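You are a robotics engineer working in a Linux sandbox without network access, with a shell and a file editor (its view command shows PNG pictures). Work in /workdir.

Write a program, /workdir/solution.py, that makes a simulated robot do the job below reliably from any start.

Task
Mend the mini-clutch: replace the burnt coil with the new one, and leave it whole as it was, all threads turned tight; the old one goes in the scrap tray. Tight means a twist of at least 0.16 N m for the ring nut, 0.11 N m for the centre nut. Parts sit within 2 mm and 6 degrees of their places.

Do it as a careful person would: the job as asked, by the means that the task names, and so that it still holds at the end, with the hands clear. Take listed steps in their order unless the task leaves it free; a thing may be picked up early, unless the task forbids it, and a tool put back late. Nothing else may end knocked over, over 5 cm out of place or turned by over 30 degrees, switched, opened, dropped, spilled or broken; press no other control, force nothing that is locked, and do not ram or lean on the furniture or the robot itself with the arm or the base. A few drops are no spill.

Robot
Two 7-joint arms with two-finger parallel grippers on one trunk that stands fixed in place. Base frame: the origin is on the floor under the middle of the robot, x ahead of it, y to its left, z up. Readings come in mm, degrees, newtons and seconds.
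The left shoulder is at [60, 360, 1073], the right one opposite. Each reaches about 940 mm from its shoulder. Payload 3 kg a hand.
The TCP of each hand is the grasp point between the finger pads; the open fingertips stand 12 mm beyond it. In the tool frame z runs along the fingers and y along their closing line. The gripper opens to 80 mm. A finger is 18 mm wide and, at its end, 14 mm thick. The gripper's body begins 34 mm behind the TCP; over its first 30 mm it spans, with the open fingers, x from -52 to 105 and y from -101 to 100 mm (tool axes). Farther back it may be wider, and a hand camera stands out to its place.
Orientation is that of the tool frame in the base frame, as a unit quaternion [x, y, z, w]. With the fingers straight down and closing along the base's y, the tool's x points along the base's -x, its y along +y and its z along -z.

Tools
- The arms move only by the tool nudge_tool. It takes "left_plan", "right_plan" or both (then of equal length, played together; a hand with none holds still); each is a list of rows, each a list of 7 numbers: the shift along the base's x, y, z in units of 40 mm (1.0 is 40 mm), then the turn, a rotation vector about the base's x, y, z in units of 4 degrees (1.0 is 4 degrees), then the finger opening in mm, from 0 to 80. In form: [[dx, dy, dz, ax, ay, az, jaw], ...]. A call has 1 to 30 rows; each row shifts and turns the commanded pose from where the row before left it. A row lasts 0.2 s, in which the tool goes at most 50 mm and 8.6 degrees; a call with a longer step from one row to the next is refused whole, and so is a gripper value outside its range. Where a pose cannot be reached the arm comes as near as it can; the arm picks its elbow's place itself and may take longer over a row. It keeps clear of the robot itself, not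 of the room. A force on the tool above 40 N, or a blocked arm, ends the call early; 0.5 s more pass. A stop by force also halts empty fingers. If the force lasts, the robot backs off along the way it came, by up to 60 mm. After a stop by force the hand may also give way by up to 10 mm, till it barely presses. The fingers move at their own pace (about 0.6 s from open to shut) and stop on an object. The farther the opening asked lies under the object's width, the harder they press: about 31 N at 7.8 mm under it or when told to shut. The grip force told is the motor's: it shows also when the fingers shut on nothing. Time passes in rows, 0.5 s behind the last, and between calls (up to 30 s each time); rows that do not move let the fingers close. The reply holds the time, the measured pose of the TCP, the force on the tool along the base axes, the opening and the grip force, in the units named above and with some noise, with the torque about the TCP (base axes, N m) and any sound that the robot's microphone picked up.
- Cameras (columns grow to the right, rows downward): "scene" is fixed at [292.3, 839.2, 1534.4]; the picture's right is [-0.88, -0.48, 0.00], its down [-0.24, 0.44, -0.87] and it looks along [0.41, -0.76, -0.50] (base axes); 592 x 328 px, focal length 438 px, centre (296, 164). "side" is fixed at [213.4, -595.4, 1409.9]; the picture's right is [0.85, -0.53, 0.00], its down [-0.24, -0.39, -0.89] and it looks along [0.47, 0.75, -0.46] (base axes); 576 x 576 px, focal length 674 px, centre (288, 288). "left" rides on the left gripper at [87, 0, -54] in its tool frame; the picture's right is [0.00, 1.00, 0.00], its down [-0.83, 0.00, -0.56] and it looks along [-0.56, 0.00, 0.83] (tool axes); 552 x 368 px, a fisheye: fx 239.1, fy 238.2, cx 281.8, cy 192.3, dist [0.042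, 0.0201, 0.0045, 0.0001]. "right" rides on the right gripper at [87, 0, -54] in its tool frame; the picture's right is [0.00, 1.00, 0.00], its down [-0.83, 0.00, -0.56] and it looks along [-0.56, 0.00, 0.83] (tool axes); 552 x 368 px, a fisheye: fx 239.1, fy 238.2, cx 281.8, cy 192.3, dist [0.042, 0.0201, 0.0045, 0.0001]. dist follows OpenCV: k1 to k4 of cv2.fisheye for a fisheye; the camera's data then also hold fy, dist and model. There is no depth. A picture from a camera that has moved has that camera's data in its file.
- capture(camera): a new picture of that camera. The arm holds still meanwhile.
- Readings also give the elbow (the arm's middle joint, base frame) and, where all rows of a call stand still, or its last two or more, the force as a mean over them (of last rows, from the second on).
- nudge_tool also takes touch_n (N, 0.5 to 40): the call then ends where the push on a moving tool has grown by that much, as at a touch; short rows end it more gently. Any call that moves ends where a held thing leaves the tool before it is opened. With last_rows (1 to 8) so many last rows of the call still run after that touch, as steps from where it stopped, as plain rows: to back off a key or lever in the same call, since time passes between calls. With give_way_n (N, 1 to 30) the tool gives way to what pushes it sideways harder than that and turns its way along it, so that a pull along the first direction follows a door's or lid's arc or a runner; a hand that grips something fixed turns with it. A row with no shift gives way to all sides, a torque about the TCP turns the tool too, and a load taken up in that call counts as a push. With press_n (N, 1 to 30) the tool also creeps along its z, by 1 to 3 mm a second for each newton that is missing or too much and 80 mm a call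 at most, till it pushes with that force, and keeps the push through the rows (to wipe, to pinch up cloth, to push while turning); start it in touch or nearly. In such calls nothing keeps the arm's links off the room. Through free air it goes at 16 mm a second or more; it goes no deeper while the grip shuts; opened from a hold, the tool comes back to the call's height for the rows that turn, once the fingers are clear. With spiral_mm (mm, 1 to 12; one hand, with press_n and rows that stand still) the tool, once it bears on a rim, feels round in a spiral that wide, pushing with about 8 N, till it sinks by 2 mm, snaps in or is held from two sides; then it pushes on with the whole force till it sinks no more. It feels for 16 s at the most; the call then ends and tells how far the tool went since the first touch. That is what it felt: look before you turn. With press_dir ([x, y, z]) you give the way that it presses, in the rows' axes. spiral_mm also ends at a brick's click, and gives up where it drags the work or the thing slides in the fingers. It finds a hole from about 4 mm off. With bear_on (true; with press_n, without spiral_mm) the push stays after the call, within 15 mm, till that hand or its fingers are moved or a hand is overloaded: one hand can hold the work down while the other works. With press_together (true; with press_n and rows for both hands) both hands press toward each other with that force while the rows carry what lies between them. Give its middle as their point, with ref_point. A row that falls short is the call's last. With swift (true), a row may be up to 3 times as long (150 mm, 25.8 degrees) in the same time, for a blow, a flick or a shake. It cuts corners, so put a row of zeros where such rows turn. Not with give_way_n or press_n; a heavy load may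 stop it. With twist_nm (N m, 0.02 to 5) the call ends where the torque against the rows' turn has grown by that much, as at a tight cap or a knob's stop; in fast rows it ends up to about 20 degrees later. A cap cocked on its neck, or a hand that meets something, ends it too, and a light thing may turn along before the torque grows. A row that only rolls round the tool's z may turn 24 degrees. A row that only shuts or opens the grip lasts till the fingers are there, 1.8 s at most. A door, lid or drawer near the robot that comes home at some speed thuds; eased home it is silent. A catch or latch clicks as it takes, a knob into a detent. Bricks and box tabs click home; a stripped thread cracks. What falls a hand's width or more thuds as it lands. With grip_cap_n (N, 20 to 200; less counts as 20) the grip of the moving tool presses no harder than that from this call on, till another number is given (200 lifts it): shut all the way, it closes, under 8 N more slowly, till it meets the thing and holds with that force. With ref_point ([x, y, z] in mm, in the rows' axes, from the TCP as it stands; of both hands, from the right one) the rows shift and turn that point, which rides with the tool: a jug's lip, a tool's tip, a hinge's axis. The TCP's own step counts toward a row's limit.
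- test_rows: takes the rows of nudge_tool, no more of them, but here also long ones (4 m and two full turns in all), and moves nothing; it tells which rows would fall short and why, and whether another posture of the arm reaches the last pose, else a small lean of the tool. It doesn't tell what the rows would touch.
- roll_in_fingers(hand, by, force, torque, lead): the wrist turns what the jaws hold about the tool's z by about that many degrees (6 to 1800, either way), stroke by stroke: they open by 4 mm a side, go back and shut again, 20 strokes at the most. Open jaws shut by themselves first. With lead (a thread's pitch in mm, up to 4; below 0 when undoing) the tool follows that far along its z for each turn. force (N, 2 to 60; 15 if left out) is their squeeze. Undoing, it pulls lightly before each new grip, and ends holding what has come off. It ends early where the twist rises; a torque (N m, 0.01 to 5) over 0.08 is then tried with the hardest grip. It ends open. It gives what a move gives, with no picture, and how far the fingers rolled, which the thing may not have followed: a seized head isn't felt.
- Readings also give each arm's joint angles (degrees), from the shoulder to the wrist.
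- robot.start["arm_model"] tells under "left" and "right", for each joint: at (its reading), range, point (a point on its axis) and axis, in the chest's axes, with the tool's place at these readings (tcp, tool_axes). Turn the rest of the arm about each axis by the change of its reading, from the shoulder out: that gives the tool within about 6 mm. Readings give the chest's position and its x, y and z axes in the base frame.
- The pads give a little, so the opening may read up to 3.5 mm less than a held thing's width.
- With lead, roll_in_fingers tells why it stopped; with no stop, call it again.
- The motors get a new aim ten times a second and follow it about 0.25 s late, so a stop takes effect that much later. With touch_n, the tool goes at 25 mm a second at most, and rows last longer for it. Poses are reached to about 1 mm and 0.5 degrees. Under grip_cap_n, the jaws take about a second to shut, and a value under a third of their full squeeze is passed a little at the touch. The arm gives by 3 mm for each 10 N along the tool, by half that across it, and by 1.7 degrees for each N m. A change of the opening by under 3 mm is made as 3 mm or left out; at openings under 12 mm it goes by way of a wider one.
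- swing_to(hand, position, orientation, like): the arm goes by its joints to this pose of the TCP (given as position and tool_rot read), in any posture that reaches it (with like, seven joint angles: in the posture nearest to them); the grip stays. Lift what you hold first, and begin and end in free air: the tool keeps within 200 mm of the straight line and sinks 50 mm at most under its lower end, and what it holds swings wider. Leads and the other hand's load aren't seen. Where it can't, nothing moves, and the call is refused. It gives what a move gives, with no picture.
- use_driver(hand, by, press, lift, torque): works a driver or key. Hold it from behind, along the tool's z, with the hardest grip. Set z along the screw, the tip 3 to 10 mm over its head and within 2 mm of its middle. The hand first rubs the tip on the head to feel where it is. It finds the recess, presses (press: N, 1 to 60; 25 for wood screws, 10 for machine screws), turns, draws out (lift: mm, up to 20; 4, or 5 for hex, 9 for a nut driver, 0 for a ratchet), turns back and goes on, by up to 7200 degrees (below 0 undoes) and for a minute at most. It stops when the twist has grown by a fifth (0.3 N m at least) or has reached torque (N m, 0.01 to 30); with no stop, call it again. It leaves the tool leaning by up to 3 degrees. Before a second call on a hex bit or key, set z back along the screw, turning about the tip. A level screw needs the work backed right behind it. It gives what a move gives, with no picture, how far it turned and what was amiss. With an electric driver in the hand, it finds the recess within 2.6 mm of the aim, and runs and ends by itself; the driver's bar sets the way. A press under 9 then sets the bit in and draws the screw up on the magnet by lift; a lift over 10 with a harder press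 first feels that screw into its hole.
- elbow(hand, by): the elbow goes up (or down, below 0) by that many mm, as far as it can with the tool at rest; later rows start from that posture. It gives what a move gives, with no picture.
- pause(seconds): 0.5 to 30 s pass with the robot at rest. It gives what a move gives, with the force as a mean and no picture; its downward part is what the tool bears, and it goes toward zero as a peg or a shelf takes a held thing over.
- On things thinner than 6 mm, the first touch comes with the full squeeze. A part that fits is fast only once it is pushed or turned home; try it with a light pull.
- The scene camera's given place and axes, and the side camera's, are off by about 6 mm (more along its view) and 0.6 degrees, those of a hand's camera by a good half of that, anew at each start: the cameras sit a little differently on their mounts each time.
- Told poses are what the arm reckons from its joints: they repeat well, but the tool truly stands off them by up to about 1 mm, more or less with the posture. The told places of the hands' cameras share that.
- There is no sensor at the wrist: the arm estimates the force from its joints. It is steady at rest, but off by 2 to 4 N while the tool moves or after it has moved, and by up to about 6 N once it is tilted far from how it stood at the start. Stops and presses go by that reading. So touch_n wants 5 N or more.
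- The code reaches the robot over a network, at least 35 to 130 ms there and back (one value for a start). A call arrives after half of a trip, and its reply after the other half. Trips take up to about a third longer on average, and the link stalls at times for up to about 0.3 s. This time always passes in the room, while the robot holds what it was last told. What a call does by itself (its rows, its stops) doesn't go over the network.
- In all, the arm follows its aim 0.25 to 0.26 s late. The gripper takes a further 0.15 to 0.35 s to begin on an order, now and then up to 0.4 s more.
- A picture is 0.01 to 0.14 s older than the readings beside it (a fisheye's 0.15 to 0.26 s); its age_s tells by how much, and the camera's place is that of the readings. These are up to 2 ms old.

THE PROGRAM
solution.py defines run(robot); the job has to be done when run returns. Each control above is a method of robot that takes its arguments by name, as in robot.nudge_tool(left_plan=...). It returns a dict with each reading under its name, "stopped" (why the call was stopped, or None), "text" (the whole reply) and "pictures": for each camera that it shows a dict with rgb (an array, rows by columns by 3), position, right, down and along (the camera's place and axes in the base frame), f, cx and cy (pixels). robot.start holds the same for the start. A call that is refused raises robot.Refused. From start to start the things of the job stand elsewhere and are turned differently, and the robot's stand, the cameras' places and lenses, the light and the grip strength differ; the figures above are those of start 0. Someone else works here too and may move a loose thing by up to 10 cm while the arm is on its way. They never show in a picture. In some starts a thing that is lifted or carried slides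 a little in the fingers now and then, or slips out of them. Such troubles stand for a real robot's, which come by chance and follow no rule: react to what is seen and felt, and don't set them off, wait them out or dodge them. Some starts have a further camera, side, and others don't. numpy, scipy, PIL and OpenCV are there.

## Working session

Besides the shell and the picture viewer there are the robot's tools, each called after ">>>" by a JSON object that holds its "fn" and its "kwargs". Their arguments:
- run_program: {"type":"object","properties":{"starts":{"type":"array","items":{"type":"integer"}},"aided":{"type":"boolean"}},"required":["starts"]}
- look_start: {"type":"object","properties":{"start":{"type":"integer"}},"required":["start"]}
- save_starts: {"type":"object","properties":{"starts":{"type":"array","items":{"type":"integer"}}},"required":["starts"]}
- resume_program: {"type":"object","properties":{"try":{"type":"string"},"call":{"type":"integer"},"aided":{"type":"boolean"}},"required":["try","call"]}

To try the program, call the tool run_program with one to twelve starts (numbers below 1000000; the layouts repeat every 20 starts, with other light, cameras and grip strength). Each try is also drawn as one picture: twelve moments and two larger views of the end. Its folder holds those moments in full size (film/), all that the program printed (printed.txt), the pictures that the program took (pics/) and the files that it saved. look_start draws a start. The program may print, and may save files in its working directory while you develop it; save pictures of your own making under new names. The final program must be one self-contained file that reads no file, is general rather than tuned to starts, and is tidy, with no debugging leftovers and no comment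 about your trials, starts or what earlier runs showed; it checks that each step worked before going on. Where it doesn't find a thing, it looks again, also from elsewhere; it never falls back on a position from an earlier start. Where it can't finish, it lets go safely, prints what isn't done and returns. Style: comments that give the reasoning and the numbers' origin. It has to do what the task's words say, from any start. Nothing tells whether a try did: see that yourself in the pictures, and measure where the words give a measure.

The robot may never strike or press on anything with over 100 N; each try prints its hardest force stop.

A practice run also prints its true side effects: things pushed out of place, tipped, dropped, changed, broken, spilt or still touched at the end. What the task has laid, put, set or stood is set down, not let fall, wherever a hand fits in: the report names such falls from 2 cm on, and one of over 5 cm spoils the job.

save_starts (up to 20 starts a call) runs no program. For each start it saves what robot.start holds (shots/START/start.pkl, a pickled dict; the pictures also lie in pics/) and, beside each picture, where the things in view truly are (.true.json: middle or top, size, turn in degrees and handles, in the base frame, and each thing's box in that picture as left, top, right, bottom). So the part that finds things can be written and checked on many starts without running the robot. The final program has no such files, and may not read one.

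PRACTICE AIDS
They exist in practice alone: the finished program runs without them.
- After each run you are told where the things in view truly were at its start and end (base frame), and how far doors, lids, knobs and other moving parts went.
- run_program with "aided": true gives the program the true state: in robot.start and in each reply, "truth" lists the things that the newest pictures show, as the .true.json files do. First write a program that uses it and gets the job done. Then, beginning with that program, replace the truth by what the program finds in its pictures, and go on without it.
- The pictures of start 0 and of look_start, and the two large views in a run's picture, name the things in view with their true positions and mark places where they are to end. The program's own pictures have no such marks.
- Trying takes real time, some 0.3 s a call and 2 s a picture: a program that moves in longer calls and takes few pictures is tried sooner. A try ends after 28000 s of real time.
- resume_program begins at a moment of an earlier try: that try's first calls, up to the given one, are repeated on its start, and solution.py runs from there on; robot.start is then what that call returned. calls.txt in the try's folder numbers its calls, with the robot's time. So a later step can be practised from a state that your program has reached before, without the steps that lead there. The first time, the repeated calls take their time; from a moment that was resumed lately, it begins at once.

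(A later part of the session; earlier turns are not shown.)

```bash
cd /workdir && cat src/e_scene.py && sed -n 1,260p src/f_job.py
```

```text
def blobs(mask, least):
    """Outlines of the patches of a mask that cover at least so many pixels."""
    outlines, _ = cv2.findContours(mask.astype(np.uint8), cv2.RETR_EXTERNAL, cv2.CHAIN_APPROX_NONE)
    return [outline[:, 0].astype(np.float32) for outline in outlines if cv2.contourArea(outline) >= least]


def find_cap(views):
    """Middle of the fitted dust cap, from two views: a red spot of its size above the blue base plate."""
    spots = [[(view, view.ray((blob.min(0) + blob.max(0)) / 2), math.sqrt(cv2.contourArea(blob)) / view.focal[0])
              for blob in blobs(view.paint["red"], 20)] for view in views]
    best, most = None, 0.1
    for first, second in itertools.combinations(spots, 2):
        for (a, ray_a, size_a), (b, ray_b, size_b) in itertools.product(first, second):
            if ray_a @ ray_b > math.cos(math.radians(15)):
                continue
            far_a, far_b = np.linalg.lstsq(np.stack([ray_a, -ray_b], 1), b.eye - a.eye, rcond=None)[0]
            ends = np.array([a.eye + far_a * ray_a, b.eye + far_b * ray_b])
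            # The mounts' errors let the rays miss each other by about a centimetre.
            if np.linalg.norm(ends[0] - ends[1]) > 20 or not all(17 < s < 30 for s in (far_a * size_a, far_b * size_b)):
                continue
            middle = ends.mean(0)
            base = grid(middle, 80, 8, middle[2] - CAP_MIDDLE + 6)
            blue = min(view.sample(view.paint["blue"], base).mean() for view in (a, b))
            if blue > most:
                best, most = middle, blue
    return best


def base_heading(views, axis, table):
    """How the compressor is turned: the direction in which the outline of its base plate lines up."""
    rims = []
    for view in views:
        beside_wood = cv2.dilate(view.paint["wood"], np.ones((7, 7), np.uint8))
        outline = np.concatenate(blobs(view.paint["blue"], 50) or [np.zeros((1, 2))])
        rim = view.on_plane(outline[beside_wood[tuple(outline.astype(int).T[::-1])] > 0], table + 4)[:, :2] - axis
        rims.append(rim[np.linalg.norm(rim, axis=1) < 120])

    def lined_up(angle):
        across = [rim @ heading(angle + side) for rim in rims for side in (0, 90)]
        return sum(np.exp(-(offsets[:, None] - offsets) ** 2 / 2).sum() for offsets in across)

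    rough = max(range(-44, 45, 2), key=lined_up)
    return max(rough + np.arange(-2, 2, 0.2), key=lined_up)


def find_tray(view, table):
    """Middle of the orange tray, if the whole of its rim (135 by 170 mm, 30 high) is in the picture."""
    for blob in blobs(view.paint["orange"], 500):
        middle, sides, _ = cv2.minAreaRect(view.on_plane(blob, table + 30)[:, :2].astype(np.float32))
        if np.abs(np.sort(sides) - [135, 170]).max() < 16:
            return np.array(middle)
    return None


def plug_heading(view, coil, xy, z, among):
    """Direction from a coil's axis to its plug, whose top is 14 mm square, 59.5 out and 18.5 up."""
    def share(image, angles, sideways):
        points = [[xy + turned(spot, angle) for spot in itertools.product((55, 58, 61, 64), sideways)]
                  for angle in angles]
        return view.sample(image, at_height(np.array(points), z + 18.5)).mean(1)

    fit = share(view.paint[coil.plug], among, (-5, 0, 5)) - share(view.paint[coil.plug], among, (-17, 17))
    if fit.max() < 0.45:
        return None
    angles, blue = among[fit.argmax()] + np.arange(-10, 10, 0.2), view.rgb[..., 2].copy()
    return angles[(share(blue, angles, (-6, 6)) - share(blue, angles, (-8, 8))).argmax()]


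def springs(view, xy, z):
    """The pattern of the clutch plate's three leaf springs, one column a degree, from the half facing the camera."""
    out = np.array([heading(angle) for angle in range(360)])
    flange = at_height(xy + np.arange(32, 42, 0.6)[:, None, None] * out, z + 5)
    level = np.log(view.sample(view.rgb, flange).sum(-1) + 60)
    fine = gaussian_filter1d(level, 1, mode="wrap") - gaussian_filter1d(level, 4, mode="wrap")
    return (fine * (out @ (view.eye[:2] - xy) > 0)).reshape(-1, 3, 120).sum(1)


def turn_between(before, after):
    """By how many degrees the plate has turned between two such patterns."""
    return max(range(-60, 60), key=lambda turn: (np.roll(before, turn, axis=1) * after).sum())


def posture(view, part, xy, z):
    """The cap or the centre nut from straight above: its middle, the directions that its axis may have if it
    lies on its side (the likelier first), and whether it shows the cap's dark hollow."""
    patches = blobs(view.sample(view.paint[part.colours[0][2]], grid(xy, 25, 0.5, z + 0.8 * part.height)) > 0.5, 100)
    if not patches:
        raise Missed(f"the {part.name} has been moved")
    nearest = min(patches, key=lambda patch: np.linalg.norm(patch.mean(0) - 50))
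    middle, sides, angle = cv2.minAreaRect(nearest[:, ::-1] / 2)
    middle = xy - 25 + middle
    # On its side it looks about 2 mm longer than it is high; on its end, at least 4.5 mm wider than that.
    likelier = np.argsort(abs(np.array(sides) - part.height - 2))
    axes = [angle + 90 * k for k in likelier] if min(sides) < part.height + 3.3 else []
    rings = [[middle + radius * heading(angle) for angle in range(0, 360, 15)] for radius in (5, 10.7)]
    inside, rim = view.sample(view.rgb, at_height(np.array(rings), z + part.height))[..., 0].mean(1)
    return middle, axes, part is CAP and inside < 0.8 * rim   # the hollow reads 0.5 of the rim, the top 1.2


def gaps(points, things):
    """How far each point is beside, and how far above, each of the cylinders (x, y, radius, height) near by."""
    things = things[np.linalg.norm(things[:, :2] - points[:, :2].mean(0), axis=1) < 250]
    beside = np.linalg.norm(points[:, None, :2] - things[:, :2], axis=-1) - things[:, 2]
    return beside, points[:, None, 2] - things[:, 3]


class Bench:
    """A map of the table in 5 mm cells: what has been seen bare, and what is the low tray."""

    def __init__(self, middle, table):
        self.cells = grid(middle, 600, 5, table)
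        self.bare = np.zeros(self.cells.shape[:2], bool)
        self.tray = self.bare.copy()

    def add(self, view):
        for known, paint in ((self.bare, "wood"), (self.tray, "orange")):
            seen = (view.sample(view.paint[paint], self.cells) > 0.5).astype(np.uint8)
            known |= cv2.morphologyEx(seen, cv2.MORPH_OPEN, np.ones((5, 5), np.uint8)) > 0

    def distance(self, xy):
        return np.linalg.norm(self.cells[..., :2] - xy, axis=-1)

    def was_free(self, xy, radius):
        """Whether a part can have come to lie here: the ground under it, and right round its middle, was empty."""
        empty, distance = self.bare | self.tray, self.distance(xy)
        return all(empty[distance < far].sum() > share * (distance < far).sum()
                   for far, share in ((0.7 * radius, 0.4), (14, 0.75)))

    def strike_out(self, view, xy, radius):
        """Forget the cells round xy that this view does not show bare. Returns True if there were some."""
        covered = (self.distance(xy) < radius) & (view.sample(view.paint["wood"], self.cells) < 0.1)
        if covered.sum() > 3:
            self.bare &= ~covered
        return covered.sum() > 3

    def tray_floor(self):
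        """The tray less its rim."""
        return cv2.erode((self.tray & ~self.bare).astype(np.uint8), np.ones((5, 5), np.uint8)) > 0

    def room(self, free, taken):
        """For each cell, how far it is from what is not free and from the cylinders (x, y, radius, height)."""
        room = 5 * cv2.distanceTransform(free.astype(np.uint8), cv2.DIST_L2, 5)
        for x, y, size, _ in taken:
            room = np.minimum(room, self.distance([x, y]) - size)
        return room

    def free_place(self, wish, radius, margin, taken):
        """The place nearest to the wish with that much bare wood round it, giving up margin where it must."""
        room = self.room(self.bare, taken)
        cost = self.distance(wish) + 10 * np.maximum(radius + margin - room, 0)
        best = np.unravel_index(cost.argmin(), cost.shape)
        if room[best] < radius:
            raise Trouble("there is no room on the table")
        return self.cells[best][:2]

    def way_out(self, xy, radius, taken, shunned):
        """The room that a part has at xy, and the best straight way, up to 80 mm long, to 35 mm more than it needs."""
        free = self.bare | self.tray_floor()
        ways = np.array([[far * heading(angle) for far in range(0, 81, 5)] for angle in range(0, 360, 15)])
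        cells = np.clip(np.round((xy + ways - self.cells[0, 0, :2]) / 5).astype(int), 0, len(free) - 1)
        room, wanted = (self.room(free, things)[cells[..., 0], cells[..., 1]] for things in (taken, shunned))
        # A way ends where the room shrinks, by more than a cell, to less than the part needs.
        clear = np.logical_and.accumulate(room > np.minimum(np.maximum.accumulate(room, axis=1), radius) - 4, axis=1)
        gain = np.where(clear, np.minimum(wanted, radius + 35) - 0.2 * np.linalg.norm(ways, axis=-1), -np.inf)
        return room[0, 0], ways.reshape(-1, 2)[gain.argmax()]

    def clutter(self):
        """All else on the table as cylinders (x, y, radius, height), rising inward like the leaflet's stand."""
        stretches = blobs(self.bare | self.tray, 0)   # the largest is the table; the floor can look like wood
        outline = cv2.convexHull(max(stretches, key=cv2.contourArea).astype(np.int32))
        table = cv2.fillConvexPoly(np.zeros(self.bare.shape, np.uint8), outline, 1)
        covered = (cv2.erode(table, np.ones((5, 5), np.uint8)) > 0) & ~self.bare & ~self.tray_floor()
        covered[::2] = covered[:, ::2] = False
        depth = 5 * cv2.distanceTransform((~(self.bare | self.tray)).astype(np.uint8), cv2.DIST_L2, 5)[covered]
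        return np.column_stack([self.cells[covered][:, :2], np.full(len(depth), 8), np.minimum(30 + 1.5 * depth, 250)])


# ---------------------------------------------------------------- the job

# Offsets (along the jaws' faces, across them, turn) tried when a part does not go on. The jaws centre a part
# across their faces, so the first is the likelier error. A step is 1.1 mm, within the tightest fit of +-0.7.
SHIFTS = sorted(((1.1 * along, 1.1 * across, 0) for along in range(-3, 4) for across in range(-2, 3)),
                key=lambda shift: math.hypot(shift[0], 1.7 * shift[1]))[:21]
TURNS = (1.5, -1.5, 3, -3, 4.5, -4.5, 6, -6)
ACROSS = 90
TIP_FROM, TIP_TO = -27, 47   # leans at which the camera, and the lug opposite, still clear the table by 7 mm


class Job:
    def __init__(self, robot):
        self.robot = robot
        self.left, self.right = Hand(robot, "left"), Hand(robot, "right")
        self.axis = self.table = self.turn = None   # the shaft, the table's height, the compressor's yaw
        self.bench = self.peg = self.tray = self.springs = None
        self.trail = []    # since the last good grip: where a part was missed and then found,
        self.tried = []    # how the hand has come at it (place, yaw, lean),
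        self.lost = 0      # and how many searches have not found it
        self.lying = {}    # part on the table or the peg -> its axis
        self.facing = {}   # part -> how far it is turned from its fitted state
        self.raised = {}   # part on the shaft -> how far it stands above its seat
        self.bias = {}     # part -> what the camera gets wrong about it from near by, in the hand's axes

    def steps(self):
        def carrying(hand, part, put):
            return functools.partial(self.carry, hand, part, put)

        return [("find the compressor", self.survey),
                ("calibrate the cameras", self.calibrate),
                ("measure the compressor", self.measure),
                ("find the shim's peg", self.find_peg),
                *((f"take off the {part.name}", functools.partial(self.take_off, part)) for part in STACK),
                ("clear the left hand", functools.partial(self.stand_aside, self.left)),
                ("find the scrap tray", self.find_tray),
                ("find the new coil", self.find_coil),
                ("put the burnt coil in the scrap tray", carrying(self.right, BURNT, self.scrap)),
                ("fit the new coil", carrying(self.right, COIL, self.fit)),
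                ("clear the right hand", functools.partial(self.stand_aside, self.right)),
                *((f"fit the {part.name}", carrying(self.left, part, self.fit)) for part in STACK[::-1]),
                ("clear the left hand", functools.partial(self.stand_aside, self.left))]

    # ---- moving about

    def travel(self, hand, xy, yaw, lean=0.0):
        """Queue a move to above xy: first up, then across."""
        height = self.table + TRAVEL
        return hand.to(z=max(hand.aim[2], height)).to(xy, max(hand.aim[2], height), yaw, lean).to(z=height)

    def ferry(self, hand, xy, yaw):
        """Queue a move of the held part to above xy, no higher than need be, so that a fall would be short."""
        part, things = hand.held, self.things(hand.held)
        rim = np.array([[*(part.radius * heading(angle)), -part.grip] for angle in range(0, 360, 30)])
        goal = xy - hand.ahead * heading(yaw)
        legs = 1 + int(np.linalg.norm(goal - hand.aim[:2]) / 35)
        stops = np.linspace([*hand.aim[:2], hand.aim[3]], [*goal, yaw], legs + 1)
        heights = []
        for *place, turn in stops:
            points = np.concatenate([attitude(turn, part.lean).apply(hand_points(part.width)), rim])
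            beside, above = gaps(points + [*place, 0], things)
            # 50 mm pass over any loose thing; 35 mm to the side cover one leg of the way, and a coil's plug.
            heights.append(max(part.grip + 50, 10 - above[beside < 35].min(initial=0)))
        heights = np.minimum(np.maximum.accumulate(heights), np.maximum.accumulate(heights[::-1])[::-1])   # no dips
        for (*place, turn), height in zip(stops[1:], np.maximum(heights[:-1], heights[1:])):
            if abs(self.table + height - hand.aim[2]) > 1:
                hand.to(z=self.table + height)
            hand.to(place, yaw=turn)
        return hand

    def stand_aside(self, hand):
        self.travel(hand, self.axis + [-160, 360 * hand.sign], hand.aim[3], hand.aim[4]).by(30).go()

    def unwind(self, hand):
        """Where the upper arm passes the vertical, the shoulder may wind round, which costs reach. Swing it back."""
        if abs(hand.joints[0]) > 75:   # unwound, it needs 45 degrees at most for this table
            self.stand_aside(hand)
            hand.by(60).go()           # the swing may sink by 50 mm
            with contextlib.suppress(self.robot.Refused):
                hand.swing(hand.pos, hand.rot, [0, 0, 0, *hand.joints[3:]])

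    def over_shaft(self, hand, part):
        """Queue a move to above the shaft, turned to take this part: a coil's plug comes 30 degrees off the middle."""
        yaw = self.turn + 210 if part.lean else 0
        return self.travel(hand, hand.axis + part.ahead * heading(yaw), yaw, part.lean)

    def look_at_shaft(self, hand, part):
        return self.over_shaft(hand.wait(jaw=80), part).to(z=self.table + SHAFT + 33).look()

    def look_around(self, hand, middle, yaw, lean, find):
        """Look from above the middle, then from places round it, until find(view) gives something."""
        for ahead, aside in ((0, 0), (0, 90), (-70, 0), (0, -90), (50, 0), (-70, 200)):
            view = self.travel(hand, middle + [ahead, aside * hand.sign], yaw, lean).look()
            if not hand.held:
                self.bench.add(view)
            found = find(view)
            if found is not None:
                return found
        return None

    def taken(self, but):
        """The known things on the table, but for one part, as upright cylinders (x, y, radius, height)."""
        things = self.lying if but is SHIM else {PEG: self.peg, **self.lying}
        return [(*xy, part.radius, part.rest + part.height) for part, xy in things.items() if part is not but]

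    def things(self, but):
        """All that stands on the table, but for one part, as such cylinders."""
        clutter = self.bench.clutter()
        clutter[np.linalg.norm(clutter[:, :2] - self.axis, axis=1) < 120, 3] = 8   # the base plate
        for xy, radius in ((self.peg, PEG.radius + 15), (self.lying.get(but, self.peg), but.radius + 25)):
            clutter = clutter[np.linalg.norm(clutter[:, :2] - xy, axis=1) > radius]
        return np.array([*clutter, *self.body(), *self.taken(but)])

    def body(self):
        return [(*(self.axis + turned(piece, self.turn)), *piece[2:]) for piece in BODY]

    def shunned(self, part):
        """Where this part should not lie. 120 mm round the shaft keeps the gripper off the compressor's ears."""
        return [(*self.axis, 120, 0), *self.taken(part)]

    def yaws_for(self, part):
        """The yaws at which the hand can take a part from the table, each with its cost in mm of room."""
        if not part.lean > 0:
            return {yaw: 0.02 * abs(yaw - part.yaw) for yaw in range(-180, 76, 15)}
        # A plug has to stay between the fingers; the new coil's on the camera's side, as it has to go on the shaft.
        plug, period = self.turn + 180 + self.facing[part], 360 if part is COIL else 180
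        offs = {yaw: (yaw - plug + 10) % period - 10 for yaw in range(130, 261, 5)}
        # The right arm reaches far only at yaws of 180 to 230.
        return {yaw: 0.05 * abs(off - 30) + max(abs(yaw - 205) - 25, 0) for yaw, off in offs.items() if off <= 55}

    def approach(self, hand, part, yaws, leans, offset, up, opening):
        """Choose a yaw and lean at which the hand has room, with its TCP so far (ahead, aside) from a lying part and
        up from the table, and come down by feel to 40 mm above that pose. Returns the yaw."""
        xy, things, points = self.lying[part], self.things(part), hand_points(opening)
        room = {(yaw, lean): np.maximum(*gaps(attitude(yaw, lean).apply(points) + [*(xy + turned(offset, yaw)), up],
                                              things)).min(initial=15) for yaw in yaws for lean in leans}
        poses = [pose for pose in room if room[pose] > -8]   # the map draws things too large by about that much
        if not poses:
            raise Missed(f"the hand has no room at the {part.name}")

        def worth(pose):
            failed = sum(np.linalg.norm(xy - place) < 10 and abs(pose[0] - yaw) < 25 and pose[1] == lean
                         for place, yaw, lean in self.tried)
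            return room[pose] - yaws[pose[0]] - 0.1 * abs(pose[1]) - 10 * failed

        yaw, lean = max(poses, key=worth)
        self.tried.append((xy, yaw, lean))
        aim, z = xy + turned(offset, yaw), self.table + up + 40
        self.travel(hand, aim, yaw, lean).wait(jaw=opening).go()
        hand.sync().feel_down(aim, z, 8, step=5)
        if np.linalg.norm(hand.sync().pos - [*aim, z]) > 8:
            raise Missed(f"the hand does not get to the {part.name}")
        return yaw

    # ---- getting to know the scene

    def survey(self):
        """Find the compressor to a centimetre, and the bare wood round it."""
        views = [View(self.robot.start["pictures"][hand.side], hand.mount) for hand in (self.left, self.right)]
        for ahead, aside in ((480, 330), (600, 160), (None, None)):
            cap = find_cap(views)
            if cap is not None:
                break
            if ahead is None:
                raise Trouble("the compressor is not in sight")
            views += [hand.to([ahead, aside * hand.sign], 1330, 0, 0).look() for hand in (self.left, self.right)]
        self.axis, self.table = cap[:2], cap[2] - CAP_MIDDLE
        self.bench = Bench(self.axis, self.table)
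        for view in views:
            self.bench.add(view)

    def calibrate(self):
        """Show each camera one patch of table from six sides: turns bring out its errors across, leans the rest."""
        overviews = []
        for hand, wish in ((self.left, (-70, 250)), (self.right, (-100, -440))):
            for shift in (0, 50 * hand.sign):
                spot = self.bench.free_place(self.axis + wish + [0, shift], 80, 35, [(*self.axis, 100, 0)])
                self.travel(hand, spot, 0)
                views = [hand.to(spot, self.table + up, yaw * hand.sign, lean).wait().look() for yaw, lean, up in
                         ((75, 0, 130), (0, 0, 80), (0, -20, 140), (-90, 0, 130), (-180, 0, 80), (-180, 30, 100))]
                tries = (calibrate(views, spot, self.table + off) for off in (0, 8, -8))
                found = next((result for result in tries if result is not None), None)
                if found is not None:
                    break
            else:
                raise Trouble(f"the {hand.side} camera does not make out the table's grain")
            hand.mount = found[:6]
            if hand is self.left:
                self.table = found[6]
            overviews.append(self.travel(hand, spot, hand.aim[3]).by(60).look())
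        self.stand_aside(self.right)
        self.bench = Bench(self.axis, self.table)
        for view in overviews:
            self.bench.add(view)

    def measure(self):
        """The shaft's place and height by touch; the compressor's and the clutch plate's turn by sight."""
        hand, views = self.left, []
        for yaw in (-90, 0, -180, 80):
            views.append(self.travel(hand, self.axis, yaw).look())
            self.bench.add(views[-1])
            cap = find_cap(views)
            if cap is not None:
                break
        if cap is None or abs(cap[2] - CAP_MIDDLE - self.table) > 8:
            raise Trouble("the dust cap is not where it seemed to be")
        self.axis = hand.axis = cap[:2]
        self.turn = base_heading(views, self.axis, self.table)
        error = self.top_of(hand, PLATE)
        if abs(error) > 5:
            raise Trouble("the clutch plate is not at its height")
        self.table += error
        self.axis = hand.axis = self.centre_on(CAP, self.axis, self.table + CAP.seat, (-90, 0))
        self.springs = springs(views[1], self.axis, self.table + PLATE.seat)

    def centre_on(self, thing, xy, z, yaws):
        """Grip a fixed round thing from two sides; the arm gives way, and so shows its middle to 0.3 mm."""
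        hand, xy = self.left, xy.copy()
        for yaw in yaws:
            hand.to(z=z + thing.height + TIP + 8, jaw=thing.width + 16).to(xy, yaw=yaw).go()
            if hand.feel_down(xy, z + thing.grip, 7):
                raise Trouble(f"the fingers do not go round the {thing.name}")
            for _ in range(3):
                hand.sync().to(xy, z + thing.grip).shut(30)
                width, drawn = hand.width, (hand.pos[:2] - xy) @ heading(yaw + 90)
                hand.wait(jaw=thing.width + 16).go()
                if abs(width - thing.width) > 2.2:
                    raise Trouble(f"the jaws read {width} mm on the {thing.name}")
                xy += drawn * heading(yaw + 90)
                if abs(drawn) < 0.6:
                    break
        return xy

    def top_of(self, hand, part, force=8):
        """Press the fingertips on a part on the shaft. Returns how much higher it stands than it should."""
        xy = hand.axis + part.ahead * heading(hand.aim[3])
        z = self.table + part.seat + part.height + tip_depth(part.lean)
        hand.to(z=max(hand.aim[2], z + 14), step=15).to(xy, lean=part.lean).wait(jaw=part.touch).arrive()
        if not hand.feel_down(xy, z + 8, 6) and hand.to(xy, z - 9, step=2).run(touch_n=6) and hand.pos[2] < z - 6:
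            raise Missed(f"the {part.name} is not on the shaft")
        return hand.press(force) - z - hand.high

    def find_peg(self):
        peg = self.look_around(self.left, self.axis + [-90, 60], 0, 0, lambda view: find_part(
            view, PEG, self.axis, 250, self.table, lambda xy: np.linalg.norm(xy - self.axis) > 110))
        if peg is None:
            raise Trouble("the peg is not in sight")
        # These two yaws keep the long side of the gripper away from the compressor.
        side = (math.degrees(math.atan2(*(self.axis - peg)[::-1])) + 90) % 180 - 90
        self.travel(self.left, peg, side - 45)
        self.peg = self.centre_on(PEG, peg, self.table, (side - 45, side + 45))

    def find_tray(self):
        seen = self.bench.cells[self.bench.tray][:, :2]
        near = np.median(seen, axis=0) if len(seen) else self.axis + [0, -250]
        self.tray = self.look_around(self.right, near, BURNT.yaw, BURNT.lean, lambda view: find_tray(view, self.table))
        if self.tray is None:
            raise Trouble("the scrap tray is not in sight")
```

```bash
cd /workdir && sed -n 260,744p src/f_job.py
```

```text
            raise Trouble("the scrap tray is not in sight")

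    def find_coil(self):
        """Find the new coil, and the shaft as the right arm and its camera see it."""
        hand = self.right
        if self.search(hand, COIL, self.axis + [20, -200]) is None:
            raise Trouble("the new coil is not in sight")
        hand.axis = self.axis
        axis, strength = fit_edges(self.look_at_shaft(hand, BURNT), NOSE, self.axis, self.table)
        if strength > 0.45 and np.linalg.norm(axis - self.axis) < 3:
            hand.axis = axis
        hand.high = self.top_of(hand, BURNT)   # the two arms differ by up to 2 mm

    # ---- picking

    def carry(self, hand, part, put):
        """Pick the part and put it. After a miss or a slip, find out where it is and start again from there."""
        for misses in range(16):
            try:
                if misses and hand.held is None:
                    self.trace(hand, part)
                self.unwind(hand)
                if hand.held is None:
                    lying = [form for form in forms(part) if form in self.lying]
                    if lying:
                        self.pick_from_table(hand, *lying)
                    else:
                        self.pick_from_shaft(hand, part, misses > 0)
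                return put(hand, part)
            except Missed as miss:
                print(f"{miss}; trying again")
        raise Trouble(f"sixteen tries with the {part.name} have failed")

    def search(self, hand, part, around):
        """Look for the part on the table till two views agree, and note where it lies. Returns its form, or None."""
        self.lying = {other: xy for other, xy in self.lying.items() if other not in forms(part)}
        sightings = []

        def possible(view, form, xy):
            if form is SHIM:
                return np.linalg.norm(xy - self.peg) < 10
            apart = all(np.linalg.norm(xy - thing[:2]) > thing[2] for thing in self.body() + self.taken(form))
            shown = not hand.hides(view, at_height(xy, self.table + form.height))
            reached = (xy - self.axis)[1] * hand.sign > -100
            # The compressor has much that looks like a part, so its base plate is left out of the first search.
            on_base = self.lost and np.all(abs(turned(xy - self.axis, -self.turn)) < np.add(BASE, 12))
            return (apart and shown and reached and self.visits(xy) < 4
                    and (form is COIL or on_base or self.bench.was_free(xy, form.radius)))

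        def find(view):
            for form in forms(part):
                xy = find_part(view, form, around, 320, self.table + form.rest, functools.partial(possible, view, form))
                if xy is not None:
                    if any(np.linalg.norm(xy - other) < 10 for other in sightings) and self.note(view, form, xy):
                        return form
                    sightings.append(xy)
            return None

        return self.look_around(hand, around, part.yaw, part.lean, find)

    def visits(self, xy):
        """How often the part has been traced to this place in vain."""
        return sum(np.linalg.norm(xy - other) < 10 for other in self.trail[1:])

    def turn_of(self, view, part, xy, z, most=180):
        """How far the clutch plate or a coil is turned from its fitted state; None if the plug does not show."""
        if part is PLATE:
            return turn_between(self.springs, springs(view, xy, z))
        plug = plug_heading(view, part, xy, z, self.turn + 180 + np.arange(-most, most))
        return None if plug is None else plug - 180 - self.turn

    def turn_on_shaft(self, hand, part):
        """The same on the shaft. From this side the plug stands out against its bracket, which else glares."""
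        view = self.look_at_shaft(hand, part)
        turn = self.turn_of(view, part, hand.axis, self.table + part.seat + self.raised[part], 60)
        if turn is None:
            raise Missed(f"the plug of the {part.name} does not show")
        return turn

    def note(self, view, part, xy):
        """Note where a part lies and, if that shows, how it is turned. Returns False if the plug is hidden."""
        if part is PLATE or part.plug:
            turn = self.turn_of(view, part, xy, self.table)
            if turn is None:
                return False
            self.facing[part] = turn
        self.lying[part] = xy
        return True

    def look_closely(self, hand, part, xy, yaw):
        """Hover 30 mm over the part. Returns the view and where it shows the part, or None."""
        hand.to(xy + part.ahead * heading(yaw), self.table + part.rest + part.height + TIP + 30, yaw, part.lean)
        view = hand.look()
        return view, find_part(view, part, xy, 24, self.table + part.rest)

    def pick_from_table(self, hand, part):
        yaw = self.approach(hand, part, self.yaws_for(part), [part.lean], part.offset, part.rest + part.grip,
                            part.width + 14)
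        bias = self.bias.get(part, np.median(list(self.bias.values()), axis=0) if self.bias else (0, 0))
        bias = turned(bias, yaw) * (hand is self.left)
        for corrected in range(5):   # look, correct the aim, and look again till the two agree
            xy = self.lying[part]
            view, seen = self.look_closely(hand, part, xy, yaw)
            if seen is None or not self.note(view, part, seen - bias):
                raise Missed(f"the {part.name} is not where it was")
            if corrected and np.linalg.norm(self.lying[part] - xy) < 1.2:
                break
        else:
            raise Missed(f"the looks at the {part.name} do not agree")
        self.grasp(hand, part, self.lying[part], self.table + part.rest, yaw)
        hand.home_yaw = yaw - self.facing.get(part, 0)
        del self.lying[part]
        hand.by(12, step=6).by(38, step=20).go()

    def pick_from_shaft(self, hand, part, fallen_back):
        self.over_shaft(hand, part).arrive()
        yaw, turn = hand.aim[3], 0
        # What has fallen back may hang askew or high, and so may the shim at any time: lay it flat first.
        if part.touch and (fallen_back or part is SHIM):
            self.raised[part] = max(self.top_of(hand, part), 0)
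        if fallen_back and part in KEYED:
            turn = self.turn_on_shaft(hand, part)
        z = self.table + part.seat + self.raised.get(part, 0)
        self.grasp(hand, part, hand.axis, z, yaw)
        hand.home_yaw = yaw - turn
        if part.pitch:
            self.unscrew(part, z + part.grip)
        if part is CAP:
            hand.by(GIVE * 30, step=2).go()   # slowly: the cap holds on with up to 25 N
        hand.to(z=self.table + SHAFT + 10 + part.grip, step=8).go()

    def grasp(self, hand, part, xy, z, yaw):
        """Grip the part whose underside is centred at xy, z."""
        aim = xy + turned(part.offset, yaw)
        hand.wait(jaw=part.width + 14).settle(aim, z + part.height + TIP + 5, yaw, part.lean)
        if hand.feel_down(aim, z + part.grip, 7):
            raise Missed(f"the fingers do not go round the {part.name}")
        self.clasp(hand, part, aim, z + part.grip, part.squeeze)
        hand.held, hand.ahead = part, (xy - hand.pos[:2]) @ heading(yaw)
        self.trail, self.tried, self.lost = [], [], 0

    def clasp(self, hand, part, xy, z, squeeze):
        """Shut on the part and return the TCP's height. Jaws that read too wide have caught what lies below it."""
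        for up in (0, 1.2, 2.4):
            hand.sync().to(xy, z + up).shut(squeeze)
            width = hand.width
            if abs(width - part.width) < 2.2:
                return z + up
            hand.wait(jaw=part.width + 14).go()
            if width < part.width:
                break
        raise Missed(f"the jaws read {width} mm on the {part.name}")

    # ---- after a miss or a slip

    def trace(self, hand, part):
        """Find the part, and see to it that it can be picked. If it is not on the table, only the shaft is left."""
        hand.sync(turn=True).wait(3).wait(jaw=max(hand.width, part.width + 14)).go()
        self.trail = self.trail or [hand.pos[:2]]
        self.unwind(hand)
        form = self.search(hand, part, self.trail[-1])
        if form is None:   # the next searches take in, by turns, the base plate and this arm's whole side of the table
            self.lost += 1
            self.trail.append(self.axis + ([-70, 60 * hand.sign] if self.lost % 2 else [-90, 220 * hand.sign]))
            if part.perch and self.lost % 2 == 0:
                self.unperch(hand, part)
            return
        xy = self.lying[form]
        visits = self.visits(xy)
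        self.trail.append(xy)
        room, way = self.bench.way_out(xy, form.radius, self.taken(form), self.shunned(form))
        # Lifting and sliding take turns. Sliding is first for what is too thin, or too wide, to be gripped askew.
        askew = form is not SHIM and room < form.radius + 5
        if visits % 2 != (askew and form in (FALLEN, BURNT)) and np.linalg.norm(way) > 10:
            self.drag(hand, form, way)
        if part in UPTURNED:
            form = self.way_up(hand, part, form)
        if form.aside:
            self.pick_from_table(hand, form)
            self.turn_over(part)
        elif askew:
            leans = [part.lean] if part.lean else [TIP_FROM, 0, TIP_TO / 2, TIP_TO]
            self.approach(hand, form, self.yaws_for(form), leans, form.offset, form.grip + 8, form.width + 14)
            self.fish(hand, form, form.grip - TIP + tip_depth(hand.aim[4]), hand.aim[4])
        elif part in (CAP, NUT):
            self.stand_up(hand, part, visits % 2)

    def way_up(self, hand, part, form):
        """Feel how the pulley or the clutch plate lies: only upside down is its rim as high as its hub."""
        self.approach(hand, form, self.yaws_for(form), [0], (part.radius - 4, 0), part.height + TIP, 0)
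        felt = UPTURNED[part] if hand.feel_down(hand.aim[:2], self.table + part.height + TIP - 5, 6) else part
        hand.sync().by(30, step=10).go()
        self.lying[felt] = self.lying.pop(form)
        return felt

    def unperch(self, hand, part):
        """A part may have fallen on the stack, just beside the shaft, on the side from which it is carried."""
        out, up, tilt = part.perch
        yaw = math.degrees(math.atan2(*part.park[::-1])) - 180
        self.travel(hand, hand.axis - out * heading(yaw), yaw, -tilt).wait(jaw=part.width + 22).arrive()
        self.fish(hand, part, up, 0)

    def fish(self, hand, part, up, lean):
        """Sink round a part that lies askew, as far as the fingers get, and lay it in the open at this lean."""
        hand.feel_down(hand.aim[:2], self.table + up, 6)
        hand.sync().shut(30)
        if hand.width < part.width - 3:
            raise Missed(f"the jaws miss the {part.name}")
        self.lying.pop(part, None)
        hand.held, hand.ahead = replace(part, lean=lean), -part.ahead
        hand.sync().by(40, step=8).to(lean=lean)
        self.lay_aside(hand, part.yaw if part.lean else 0, lean)
        raise Missed(f"the {part.name} had to be lifted into the open")

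    def lay_aside(self, hand, yaw, lean):
        """Put down, by feel alone, a part that is held in some odd way. It has to be found anew."""
        self.ferry(hand, self.place_for(hand.held), yaw).to(lean=lean).go()
        hand.feel_down(hand.aim[:2], self.table + tip_depth(lean) - 3, 6)
        self.release(hand, hand.held)
        hand.wait(2).by(50, step=15).go()
        self.trail = [hand.pos[:2]]

    def turn_over(self, part):
        """The left hand holds the part upside down. The right takes it over from the other face and stands it down."""
        left, right, held, homes = self.left, self.right, self.left.held, {}
        for hand in (left.sync(turn=True), right.wait(jaw=part.width + 14)):
            # The left one rises over the shaft; 360 mm up, level hands clear the compressor even if a swing sinks.
            self.travel(hand, self.axis + [-160, 200 * hand.sign - 40], 75 * hand.sign).to(z=self.table + 360).go()
            homes[hand] = hand.pos, hand.rot, hand.joints
        try:
            left.swing(left.pos - [0, 150, 0], attitude(90, 90), left.joints)
            grip = left.pos + left.rot.apply([0, -held.aside, held.grip + part.grip - part.height])
            # Face to face, and crosswise so that the fingers pass each other.
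            across = left.rot * Rotation.from_euler("XZ", [180, ACROSS], degrees=True)
            right.swing(grip - across.apply([0, 0, 100]), across, right.joints)
            right.thrust(80)
            right.thrust(right.rot.apply([0, 0, 1]) @ (grip - right.pos) + 1, step=2, touch_n=7)
            right.shut(HARDEST)
            taker, giver = (right, left) if abs(right.width - part.width) < 3 else (left, right)
            if taker is right:   # in front of the compressor both arms reach it
                right.held, right.ahead = replace(part, park=(-160, -65)), 0
            self.release(giver, giver.held or part)
            right.thrust(-100)
        finally:
            for hand in (right, left):
                hand.swing(*homes[hand])
        self.stand_aside(giver)
        self.lay_aside(taker, 0, 0)
        self.stand_aside(right)
        raise Missed(f"the {part.name} lay upside down")

    def drag(self, hand, part, way):
        """Slide a part into the open, by its rim on that side: the fingertips hold it better than the wood does."""
        yaws, leans = ({part.yaw: 0}, [part.lean]) if part.lean else (self.yaws_for(part), [TIP_FROM, 0, TIP_TO])
        xy = self.lying[part] = self.lying[part] + way / np.linalg.norm(way) * max(part.radius - 8, 0)
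        self.approach(hand, part, yaws, leans, (0, 0), part.rest + part.height + TIP + 2, 0)
        hand.feel_down(xy, self.table + tip_depth(hand.lean) - 2, 6)
        hand.sync().by(-GIVE * 7, step=2).go()
        hand.to(xy + way, step=4).run(touch_n=20)
        hand.sync().by(30, step=10).go()
        raise Missed(f"the {part.name} had to be slid into the open")

    def stand_up(self, hand, part, stuck):
        """The two small parts tumble when they fall. If this one has, tip it a quarter turn further."""
        self.approach(hand, part, self.yaws_for(part), [15], (70, 0), 50, part.width + 14)   # the camera is over it
        hand.feel_down(hand.aim[:2], self.table + 50, 8, step=5)
        self.lying[part], axes, hollow = posture(hand.sync().look(), part, self.lying[part], self.table)
        if not (axes or hollow or stuck):   # a centre nut on its head shows only in the jaws: they meet its flange
            return
        tumbled = replace(part, width=2 * part.radius - 1, grip=tip_depth(TIP_FROM) + 1.5, lean=TIP_FROM, squeeze=30)
        for axis in axes or [None]:
            yaws = self.yaws_for(tumbled) if axis is None else {
                yaw: 0.02 * abs(yaw) for yaw in axis + np.arange(-360, 181, 180) if -180 <= yaw <= 75}
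            yaw = self.approach(hand, part, yaws, [TIP_FROM], tumbled.offset, tumbled.grip, tumbled.width + 14)
            with contextlib.suppress(Missed):   # by its end faces it is too narrow
                self.grasp(hand, tumbled, self.lying[part], self.table, yaw)
                break
        else:
            raise Missed(f"the jaws do not fit the tumbled {part.name}")
        del self.lying[part]
        self.lay_aside(hand.by(30, step=8), 0, TIP_TO)   # always at one yaw: each tipping carries on from the last
        raise Missed(f"the {part.name} had tumbled")

    # ---- the threads

    def regrip(self, nut, z, yaw, squeeze):
        hand = self.left
        hand.wait(jaw=nut.width + 11).to(yaw=yaw, turn=23.5).go()
        return self.clasp(hand, nut, hand.axis, z, squeeze)

    def unscrew(self, nut, z):
        """Undo stroke by stroke, following the pitch, until the nut comes along with a pull of 3 mm."""
        hand, rise = self.left, nut.pitch * (UNDONE - DONE_UP) / 360
        hand.held = None
        for stroke in range(12):
            z = self.regrip(nut, z, DONE_UP, nut.squeeze if stroke else HARDEST) + rise
            before = hand.pos[2]
            hand.to(z=z, yaw=UNDONE).by(3).wait().go()
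            self.raised[nut] = min(z - self.table - nut.seat - nut.grip, 6 * nut.pitch)
            if hand.pos[2] - before > rise + 1.5:
                hand.held, hand.ahead = nut, (hand.axis - hand.pos[:2]) @ heading(UNDONE)
                return
            hand.by(-3)
        self.raised[nut] = 0
        hand.wait(jaw=nut.width + 14).go()
        raise Missed(f"the {nut.name} does not come off")

    def screw_on(self, nut, z):
        """Run the nut down its six turns (seven strokes and a bit), then go on in small steps until it is tight."""
        hand, sink = self.left, nut.pitch * (UNDONE - DONE_UP) / 360
        floor, idle = self.table + nut.seat + nut.grip, []
        hand.sync().by(-1.5)   # a light push lets the thread catch
        for stroke in range(11):
            if stroke:
                z = self.regrip(nut, z, UNDONE, nut.squeeze)
            self.raised[nut] = z - floor
            if stroke < 7:
                hand.by(-sink, yaw=DONE_UP).wait().go()
                idle.append(hand.twist)   # the estimate's offset: the nut still runs free
            elif self.tighten(nut, np.median(idle)):
                return
            z = max(z - sink, floor)
        hand.wait(jaw=nut.width + 14).go()
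        raise Missed(f"the {nut.name} does not get tight")

    def tighten(self, nut, idle):
        """One stroke in steps of 10 degrees. Returns True as soon as the nut is tight."""
        hand, widths, twists = self.left, [self.left.width], []
        for yaw in range(UNDONE - 10, DONE_UP - 1, -10):
            hand.to(yaw=yaw).go()
            widths.append(hand.width)
            twists.append(hand.twist - idle)
            # The hexagon forces the jaws apart only at twice the 0.11 N m asked: 25 N on a 7 mm flat, and friction.
            if nut is NUT and hand.width > min(widths) + 0.9:
                return True
            # The ring nut is nearly round, so go by the twist; single readings scatter by 0.1 N m, hence six.
            if nut is RING and len(twists) >= 6 and np.mean(twists[-6:]) > 0.21:
                return True
        return False

    # ---- placing

    def lower(self, hand, part, xy, z, yaw, start, shifts, slack):
        """Bring the held part down to stand at xy, z, from a height start of its underside.

        Where it sticks, it is lifted and tried at the next shift. It may stop early by slack, having slid in the
        jaws. Returns by how much."""
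        grip, waiting, turns = hand.held.grip, list(shifts), list(TURNS)
        along, across, turn = waiting.pop(0)
        push = 5 if part.width < 45 else 9   # the heavy parts upset the force estimate more
        while True:
            aim = xy + turned((along - hand.ahead, across), yaw + turn)
            hand.settle(aim, start + grip, yaw + turn, part.lean)
            hand.feel_down(aim, z + grip - (2.5 if part is SHIM else 6), push, step=2 if push < 9 else 3)
            above = hand.pos[2] - grip - z
            if above < slack:
                return above
            start = z + above + 2
            hand.sync().to(z=start + grip + 3, step=3).go()
            on_pin = part is COIL and above < 30   # on the nose already, with its plug on a pin of the bracket
            if not (turns if on_pin else waiting):
                raise Missed(f"the {part.name} does not go down")
            if on_pin:
                turn = turns.pop(0)
            else:
                along, across, _ = waiting.pop(0)

    def release(self, hand, part):
        hand.held = None
        hand.sync().wait(jaw=part.width + 14).go()

    def set_down(self, hand, part, xy, z):
        """Stand the part at xy, z and let go. Returns where its axis then is."""
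        yaw = part.yaw
        self.ferry(hand, xy, yaw).arrive()
        hand.to(z=z + part.grip + 50)
        if part is SHIM:
            self.lower(hand, part, xy, z, yaw, z + 8, SHIFTS, 2.5)
        else:   # by feel from above the height of anything that may have been put there
            self.lower(hand, part, xy, z, yaw, z + 38, SHIFTS[:1], 6.5)
        self.lying[part] = hand.pos[:2] + hand.ahead * heading(yaw)
        self.facing[part] = yaw - hand.home_yaw
        self.release(hand, part)
        hand.to(z=z + part.height + TIP + 30, step=20).go()
        return self.lying[part]

    def place_for(self, part):
        if part is SHIM:
            return self.peg
        return self.bench.free_place(self.axis + part.park, part.radius + 10, 20, self.shunned(part))

    def take_off(self, part):
        """See that a place is free for the part, then bring it there."""
        for _ in range(0 if part is SHIM else 4):
            xy = self.place_for(part)
            if not self.bench.strike_out(self.travel(self.left, xy + [42, 0], 0).look(), xy, part.radius + 10):
                break
        self.carry(self.left, part, self.park)

    def park(self, hand, part):
        """Put the part aside, the shim on its peg, and learn what the camera makes of it there."""
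        xy = self.set_down(hand, part, self.place_for(part), self.table + part.rest)
        _, seen = self.look_closely(hand, part, xy, part.yaw)
        if seen is None or np.linalg.norm(seen - xy) > 4:
            raise Missed(f"the {part.name} is not where it was put")
        self.bias[part] = turned(seen - xy, -part.yaw)

    def scrap(self, hand, part):
        """Stand the burnt coil in the tray, off the middle so that its plug has room, and see that it is in."""
        plug = self.turn + 180 + part.yaw - hand.home_yaw
        if np.linalg.norm(hand.aim[:2] - self.axis) < 100:   # come down over bare wood, and cross the tray's rim low
            bare = self.bench.free_place(self.axis + [-140, -70], part.radius, 10, self.taken(part))
            self.ferry(hand, bare, 170).go()
        try:
            xy = self.set_down(hand, part, self.tray - 19 * heading(plug), self.table + 4)
        except Missed:
            if hand.held:   # it stood on something: the tray may have been moved, or the plug be elsewhere
                self.find_tray()
                hand.home_yaw += 90
            raise
        self.find_tray()
        if np.linalg.norm(self.tray - xy) > 40:
            raise Missed("the burnt coil is not in the tray")

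    def fit(self, hand, part):
        """Put the part on the shaft as it was, make it fast and feel that it is home."""
        yaw = UNDONE if part.pitch else hand.home_yaw
        if not part.plug:   # within the wrist's range: the clutch plate repeats thrice in a turn, the others are round
            yaw = next(yaw + turn for turn in (0, -120, 120, -240, 240, -360, 360) if DONE_UP <= yaw + turn <= UNDONE)
        stand = 6 * part.pitch + (0.5 if part.pitch else 1.3 if part is CAP else 0)   # before it is made fast
        z = self.table + part.seat + stand
        self.ferry(hand, hand.axis, yaw).arrive()
        # A part slides in the jaws by up to 2.6 mm at a time; the shim would be gone by then.
        try:
            above = self.lower(hand, part, hand.axis, z, yaw, self.table + SHAFT + 6, SHIFTS,
                               2.5 if part is SHIM else 5.5)
        except Missed:
            if hand.held:   # it may sit badly in the jaws: put it down, to be found and gripped afresh
                self.set_down(hand, part, self.place_for(part), self.table + part.rest)
            raise
        if part is RING and above < -4:   # upside down, it does not come to rest on its thread
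            hand.sync().to(z=self.table + SHAFT + 10 + part.grip, step=8).go()
            self.turn_over(part)
        self.raised[part] = stand
        if part.pitch:
            hand.held = None
            self.screw_on(part, z + part.grip)
        self.release(hand, part)
        if part.touch:
            self.raised[part] = self.top_of(hand, part, 30 if part is CAP else 8)   # the cap snaps on at 25 N at most
            if not -min(0.75 * part.height, 3) < self.raised[part] < 1.5:   # much lower means that it is missing
                raise Missed(f"the {part.name} stands {self.raised[part]:.1f} mm off its seat")
        if part in KEYED:   # it may have turned in the jaws; the look is good to a degree, the task allows six
            turn = self.turn_on_shaft(hand, part)
            if abs(turn) > 3:
                raise Missed(f"the {part.name} sits turned by {turn:.0f} degrees")

    def let_go(self, hand):
        """Put down what is held, in a free place or else right below; then open and rise."""
        hand.rows = []
        hand.sync(turn=True)
        with contextlib.suppress(Trouble, self.robot.Refused):
            if hand.held:
                self.carry(hand, SHIM if hand.held is FALLEN else hand.held, self.park)
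        with contextlib.suppress(Trouble, self.robot.Refused):
            if hand.held:
                hand.feel_down(hand.pos[:2], self.table, 9, step=5)
            hand.held = None
            hand.sync(turn=True).wait(jaw=max(hand.jaw, hand.width + 14))
            hand.to(z=hand.aim[2] if self.table is None else max(hand.aim[2], self.table + TRAVEL)).go()


def run(robot):
    job = Job(robot)
    steps = job.steps()
    for done, (_, step) in enumerate(steps):
        try:
            step()
        except Exception as trouble:   # whatever it is, the hands have to let go safely
            print(f"Stopped: {trouble}.")
            job.let_go(job.left)
            job.let_go(job.right)
            print("Not done:", "; ".join(name for name, _ in steps[done:]) + ".")
            return
    print("The clutch is whole again with the new coil, and the burnt one is in the tray.")
```

```bash
cd /workdir && cat src/z_dev.py dev/res.sh dev/resume_tpl.py dev/ed.py dev/rec.sh; ls runs | tail -20
```

```text
# ======== development hooks (not part of the final program)
import pickle as _pickle, sys as _sys, time as _time
np.set_printoptions(suppress=True, linewidth=200, precision=2)
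_LOG = open("log.txt", "w")
_print = print
def print(*a, **k):
    if "file" not in k: _print("##", *a, file=_LOG, flush=True)
    _print(*a, **k)
def dbg(*a): _print("   >>", *a, file=_LOG, flush=True)
def _stack():
    f = _sys._getframe(2); names = []; part = ""
    while f:
        if f.f_code.co_filename == _stack.__code__.co_filename and f.f_code.co_name not in ("run", "go", "call", "wrapped", "look", "<lambda>", "<listcomp>", "carry"):
            names.append(f.f_code.co_name)
        p = f.f_locals.get("part") or f.f_locals.get("nut")
        if isinstance(p, Part) and not part: part = p.name.replace(" ", "").replace("'", "")
        f = f.f_back
    return names, part
class Logged:
    def __init__(s, robot):
        s.r = robot; s.start = robot.start; s.Refused = robot.Refused; s.n = 0; s.last = robot.start
        _pickle.dump(robot.start, open("c000_start.pkl", "wb"))
    def __getattr__(s, name):
        def call(**kw):
            s.n += 1
            names, part = _stack()
            try: r = getattr(s.r, name)(**kw)
            except s.Refused as e:
                dbg("REFUSED", name, kw, e); raise
            if name == "capture":
                d = {**{k: v for k, v in s.last.items() if k not in ("pictures", "truth")}, **{k: v for k, v in r.items() if k != "pictures"}, "pic": r["pictures"][kw["camera"]], "camera": kw["camera"]}
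                tag = "-".join(names[::-1]) + "_" + part
                _pickle.dump(d, open(f"c{s.n:03d}_{tag}.pkl", "wb"))
                _print(s.n, "capture", kw["camera"], tag, [(t["name"], t.get("centre"), t.get("yaw"), t.get("tilt")) for t in r.get("truth", []) if part and t["name"].replace(" ", "").endswith(part)], file=_LOG, flush=True)
                return r
            if name == "test_rows":
                _print(s.n, name, r["text"], file=_LOG, flush=True); return r
            s.last = r
            h = "right" if "right_plan" in kw or kw.get("hand") == "right" else "left"
            plan = np.array(kw.get(h + "_plan", [[0] * 7]))
            e = (Rotation.from_quat(r[h + "_tool_rot"]) * DOWN.inv()).as_euler("ZYX", degrees=True)
            extra = [x for x in r["text"].split("\n") if not x.startswith(("stopped", "left_", "right_", "time", "chest", "left joints allow", "right joints allow"))]
            opt = {k: v for k, v in kw.items() if not k.endswith("_plan")}
            st = r["stopped"] or ""
            st = "TOUCH" if "changed by as much" in st else st[:150]
            _print(f"{s.n} t={r['time']} {'<'.join(names[:2])} {part} {h[0]} n={len(plan)} d={np.round(plan[:, :3].sum(0) * 40, 1)} jaw={plan[-1, 6]:.0f} {opt or ''} p={r[h + '_position']} ypr={np.round(e, 1)} F={r[h + '_force']} T={r[h + '_wrist_torque'][2]} w={r[h + '_grip_width']} g={r[h + '_grasp_force']} {st} {extra or ''}", file=_LOG, flush=True)
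            return r
        return call
def _trace(owner, name, show):
    f = owner[name] if isinstance(owner, dict) else getattr(owner, name)
    def wrapped(*a, **k):
        r = f(*a, **k); dbg(name, *show(r, *a)); return r
    if isinstance(owner, dict): owner[name] = wrapped
    else: setattr(owner, name, wrapped)
_g = globals()
_trace(_g, "calibrate", lambda r, *a: (r, a[1], a[2]))
_trace(_g, "find_cap", lambda r, *a: (r,))
_trace(_g, "find_tray", lambda r, *a: (r,))
_trace(_g, "base_heading", lambda r, *a: (r,))
_trace(_g, "plug_heading", lambda r, *a: (r,))
_trace(Job, "turn_on_shaft", lambda r, *a: (a[2].name, round(r, 1)))
_trace(_g, "turn_between", lambda r, *a: (r,))
_trace(_g, "fit_edges", lambda r, *a: (r[0], round(float(r[1]), 2)))
_trace(_g, "find_part", lambda r, *a: (a[1].name, r))
_trace(Job, "approach", lambda r, *a: (a[2].name, "yaw", r))
_trace(_g, "posture", lambda r, *a: r)
_trace(Job, "search", lambda r, *a: (a[2].name, r and a[0].lying[r]))
_trace(Job, "centre_on", lambda r, *a: (a[1].name, r))
_trace(Job, "top_of", lambda r, *a: (a[2].name, round(r, 2)))
_trace(Job, "park", lambda r, *a: (a[2].name, a[0].lying.get(a[2]), "bias", a[0].bias.get(a[2])))
_trace(Job, "grasp", lambda r, *a: (a[2].name, "ahead", round(a[1].ahead, 2), "w", a[1].width))
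_trace(Job, "lower", lambda r, *a: (a[2].name, "above", round(a[1].pos[2] - a[2].grip - a[4], 2)))
_trace(Job, "tighten", lambda r, *a: (a[1].name, r, "idle", a[2]))
_Job_init = Job.__init__
def _init(self, robot):
    _Job_init(self, robot); globals()["JOB"] = self
Job.__init__ = _init
_carry = Job.carry
def _carry2(self, hand, part, put):
    dbg("CARRY", part.name)
    _pickle.dump({k: v for k, v in self.__dict__.items() if k not in ("robot", "left", "right", "lying", "facing", "raised", "bias", "bench")} | {"bench": self.bench.__dict__} | {k: {"fallen" if p is FALLEN else p.name: v for p, v in getattr(self, k).items()} for k in ("lying", "facing", "raised", "bias")} | {"hands": [(h.mount, h.axis, h.jaw) for h in (self.left, self.right)]}, open(f"state_{self.robot.n:03d}_{part.name.replace(' ', '')}.pk", "wb"))
    return _carry(self, hand, part, put)
Job.carry = _carry2
_run = run
def run(robot):
    _run(Logged(robot))
#!/bin/bash
# res.sh run call PART put : build a program that goes on from that call as after a miss
cd /workdir
st=$(python3 -c "
import glob,re,os
fs=[(int(os.path.basename(f).split('_')[1]),f) for f in glob.glob('/workdir/runs/$1/state_*')]
print(max(x for x in fs if x[0]<=$2)[1])")
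cat dev/resume_tpl.py > /tmp/x2.py
cat >> /tmp/x2.py <<E
def run(robot):
    job = restore(robot, "$st")
    hand = job.right if $3.lean else job.left
    hand.jaw = min(80, $3.width + 14)
    $5
    retry(job, hand, $3, job.$4)
    truths(job, $3.name)
E
./build.sh dev /tmp/x2.py

def restore(robot, path):
    r = Logged(robot); job = Job(r); st = _pickle.load(open(path, "rb"))
    parts = {p.name: p for p in (*STACK, BURNT, COIL, PEG)} | {"fallen": FALLEN}
    for k, v in st.items():
        if k in ("lying", "facing", "raised", "bias"): setattr(job, k, {parts[n]: x for n, x in v.items()})
        elif k == "bench":
            job.bench = Bench(np.zeros(2), 0); job.bench.__dict__.update(v)
        elif k == "hands":
            for h, (m, a, j) in zip((job.left, job.right), v): h.mount, h.axis, h.jaw = m, a, j
        else: setattr(job, k, v)
    return job
def play(job, first, last=None):
    steps = job.steps(); names = [n for n, _ in steps]
    for name, step in steps[names.index(first):names.index(last) + 1 if last else None]:
        try: step()
        except (Trouble, job.robot.Refused) as t:
            print("Stopped:", name, t); job.let_go(job.left); job.let_go(job.right); return
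    print("done")
def truths(job, *names, cams=("left", "scene")):
    out = {}
    for c in cams:
        for t in job.robot.r.capture(camera=c).get("truth", []):
            if any(n in t["name"] for n in names): out[t["name"]] = (t["centre"], t.get("yaw"), t.get("tilt"))
    print("TRUTH", out)
def retry(job, hand, part, put):
    """Go on as carry does just after a miss."""
    old = Job.pick_from_shaft
    def miss(*a):
        Job.pick_from_shaft = old
        raise Missed("resumed")
    Job.pick_from_shaft = miss
    for f in forms(part): job.lying.pop(f, None)
    try: job.carry(hand, part, put); print("OK", part.name)
    except (Trouble, job.robot.Refused) as t: print("FAIL", t)
A,B,C,D,E,F,Z=[f'/workdir/src/{n}.py' for n in ('a_motion','b_view','c_calib','d_parts','e_scene','f_job','z_dev')]
def sub(path, old, new, count=1):
    s=open(path).read()
    assert s.count(old)>=1, (path, old)
    assert count!=1 or s.count(old)==1, (path, old, s.count(old))
    open(path,'w').write(s.replace(old,new))
def between(path,a,b,new):
    s=open(path).read(); i=s.index(a); j=s.index(b,i)
    open(path,'w').write(s[:i]+new+s[j:])
#!/bin/bash
# rec.sh run pattern [n]: compact log after the first line matching pattern
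awk -v p="$2" '$0~p{f=1} f' $1/log.txt | grep -v 'fit_edges\|feel_down<approach.*TOUCH\|look_around<\|trace<\|find_part.*None' | sed -e 's/capture [a-z]* [^ ]*-\([a-z_]*\)_[a-z]* /pic \1 /' -e 's/ypr=\[\([^]]*\)\].*w=/[\1] w=/' -e 's/; the commanded.*//' -e 's/_carry2.//' -e 's/ t=[0-9.]*//' -e 's/ n=[0-9]* d=\[[^]]*\]//' -e "s/\['stops so far.*//" -e 's/ g=[0-9.]*//' -e 's/  */ /g' | cut -c1-170 | head -${3:-40}
052_start106
052_start107
052_start108
052_start109
052_start110
052_start111
053_start0
053_start101
053_start102
053_start103
053_start105
053_start109
053_start110
053_start111
053_start12
053_start17
053_start2
053_start3
054_start107
055_start107
```

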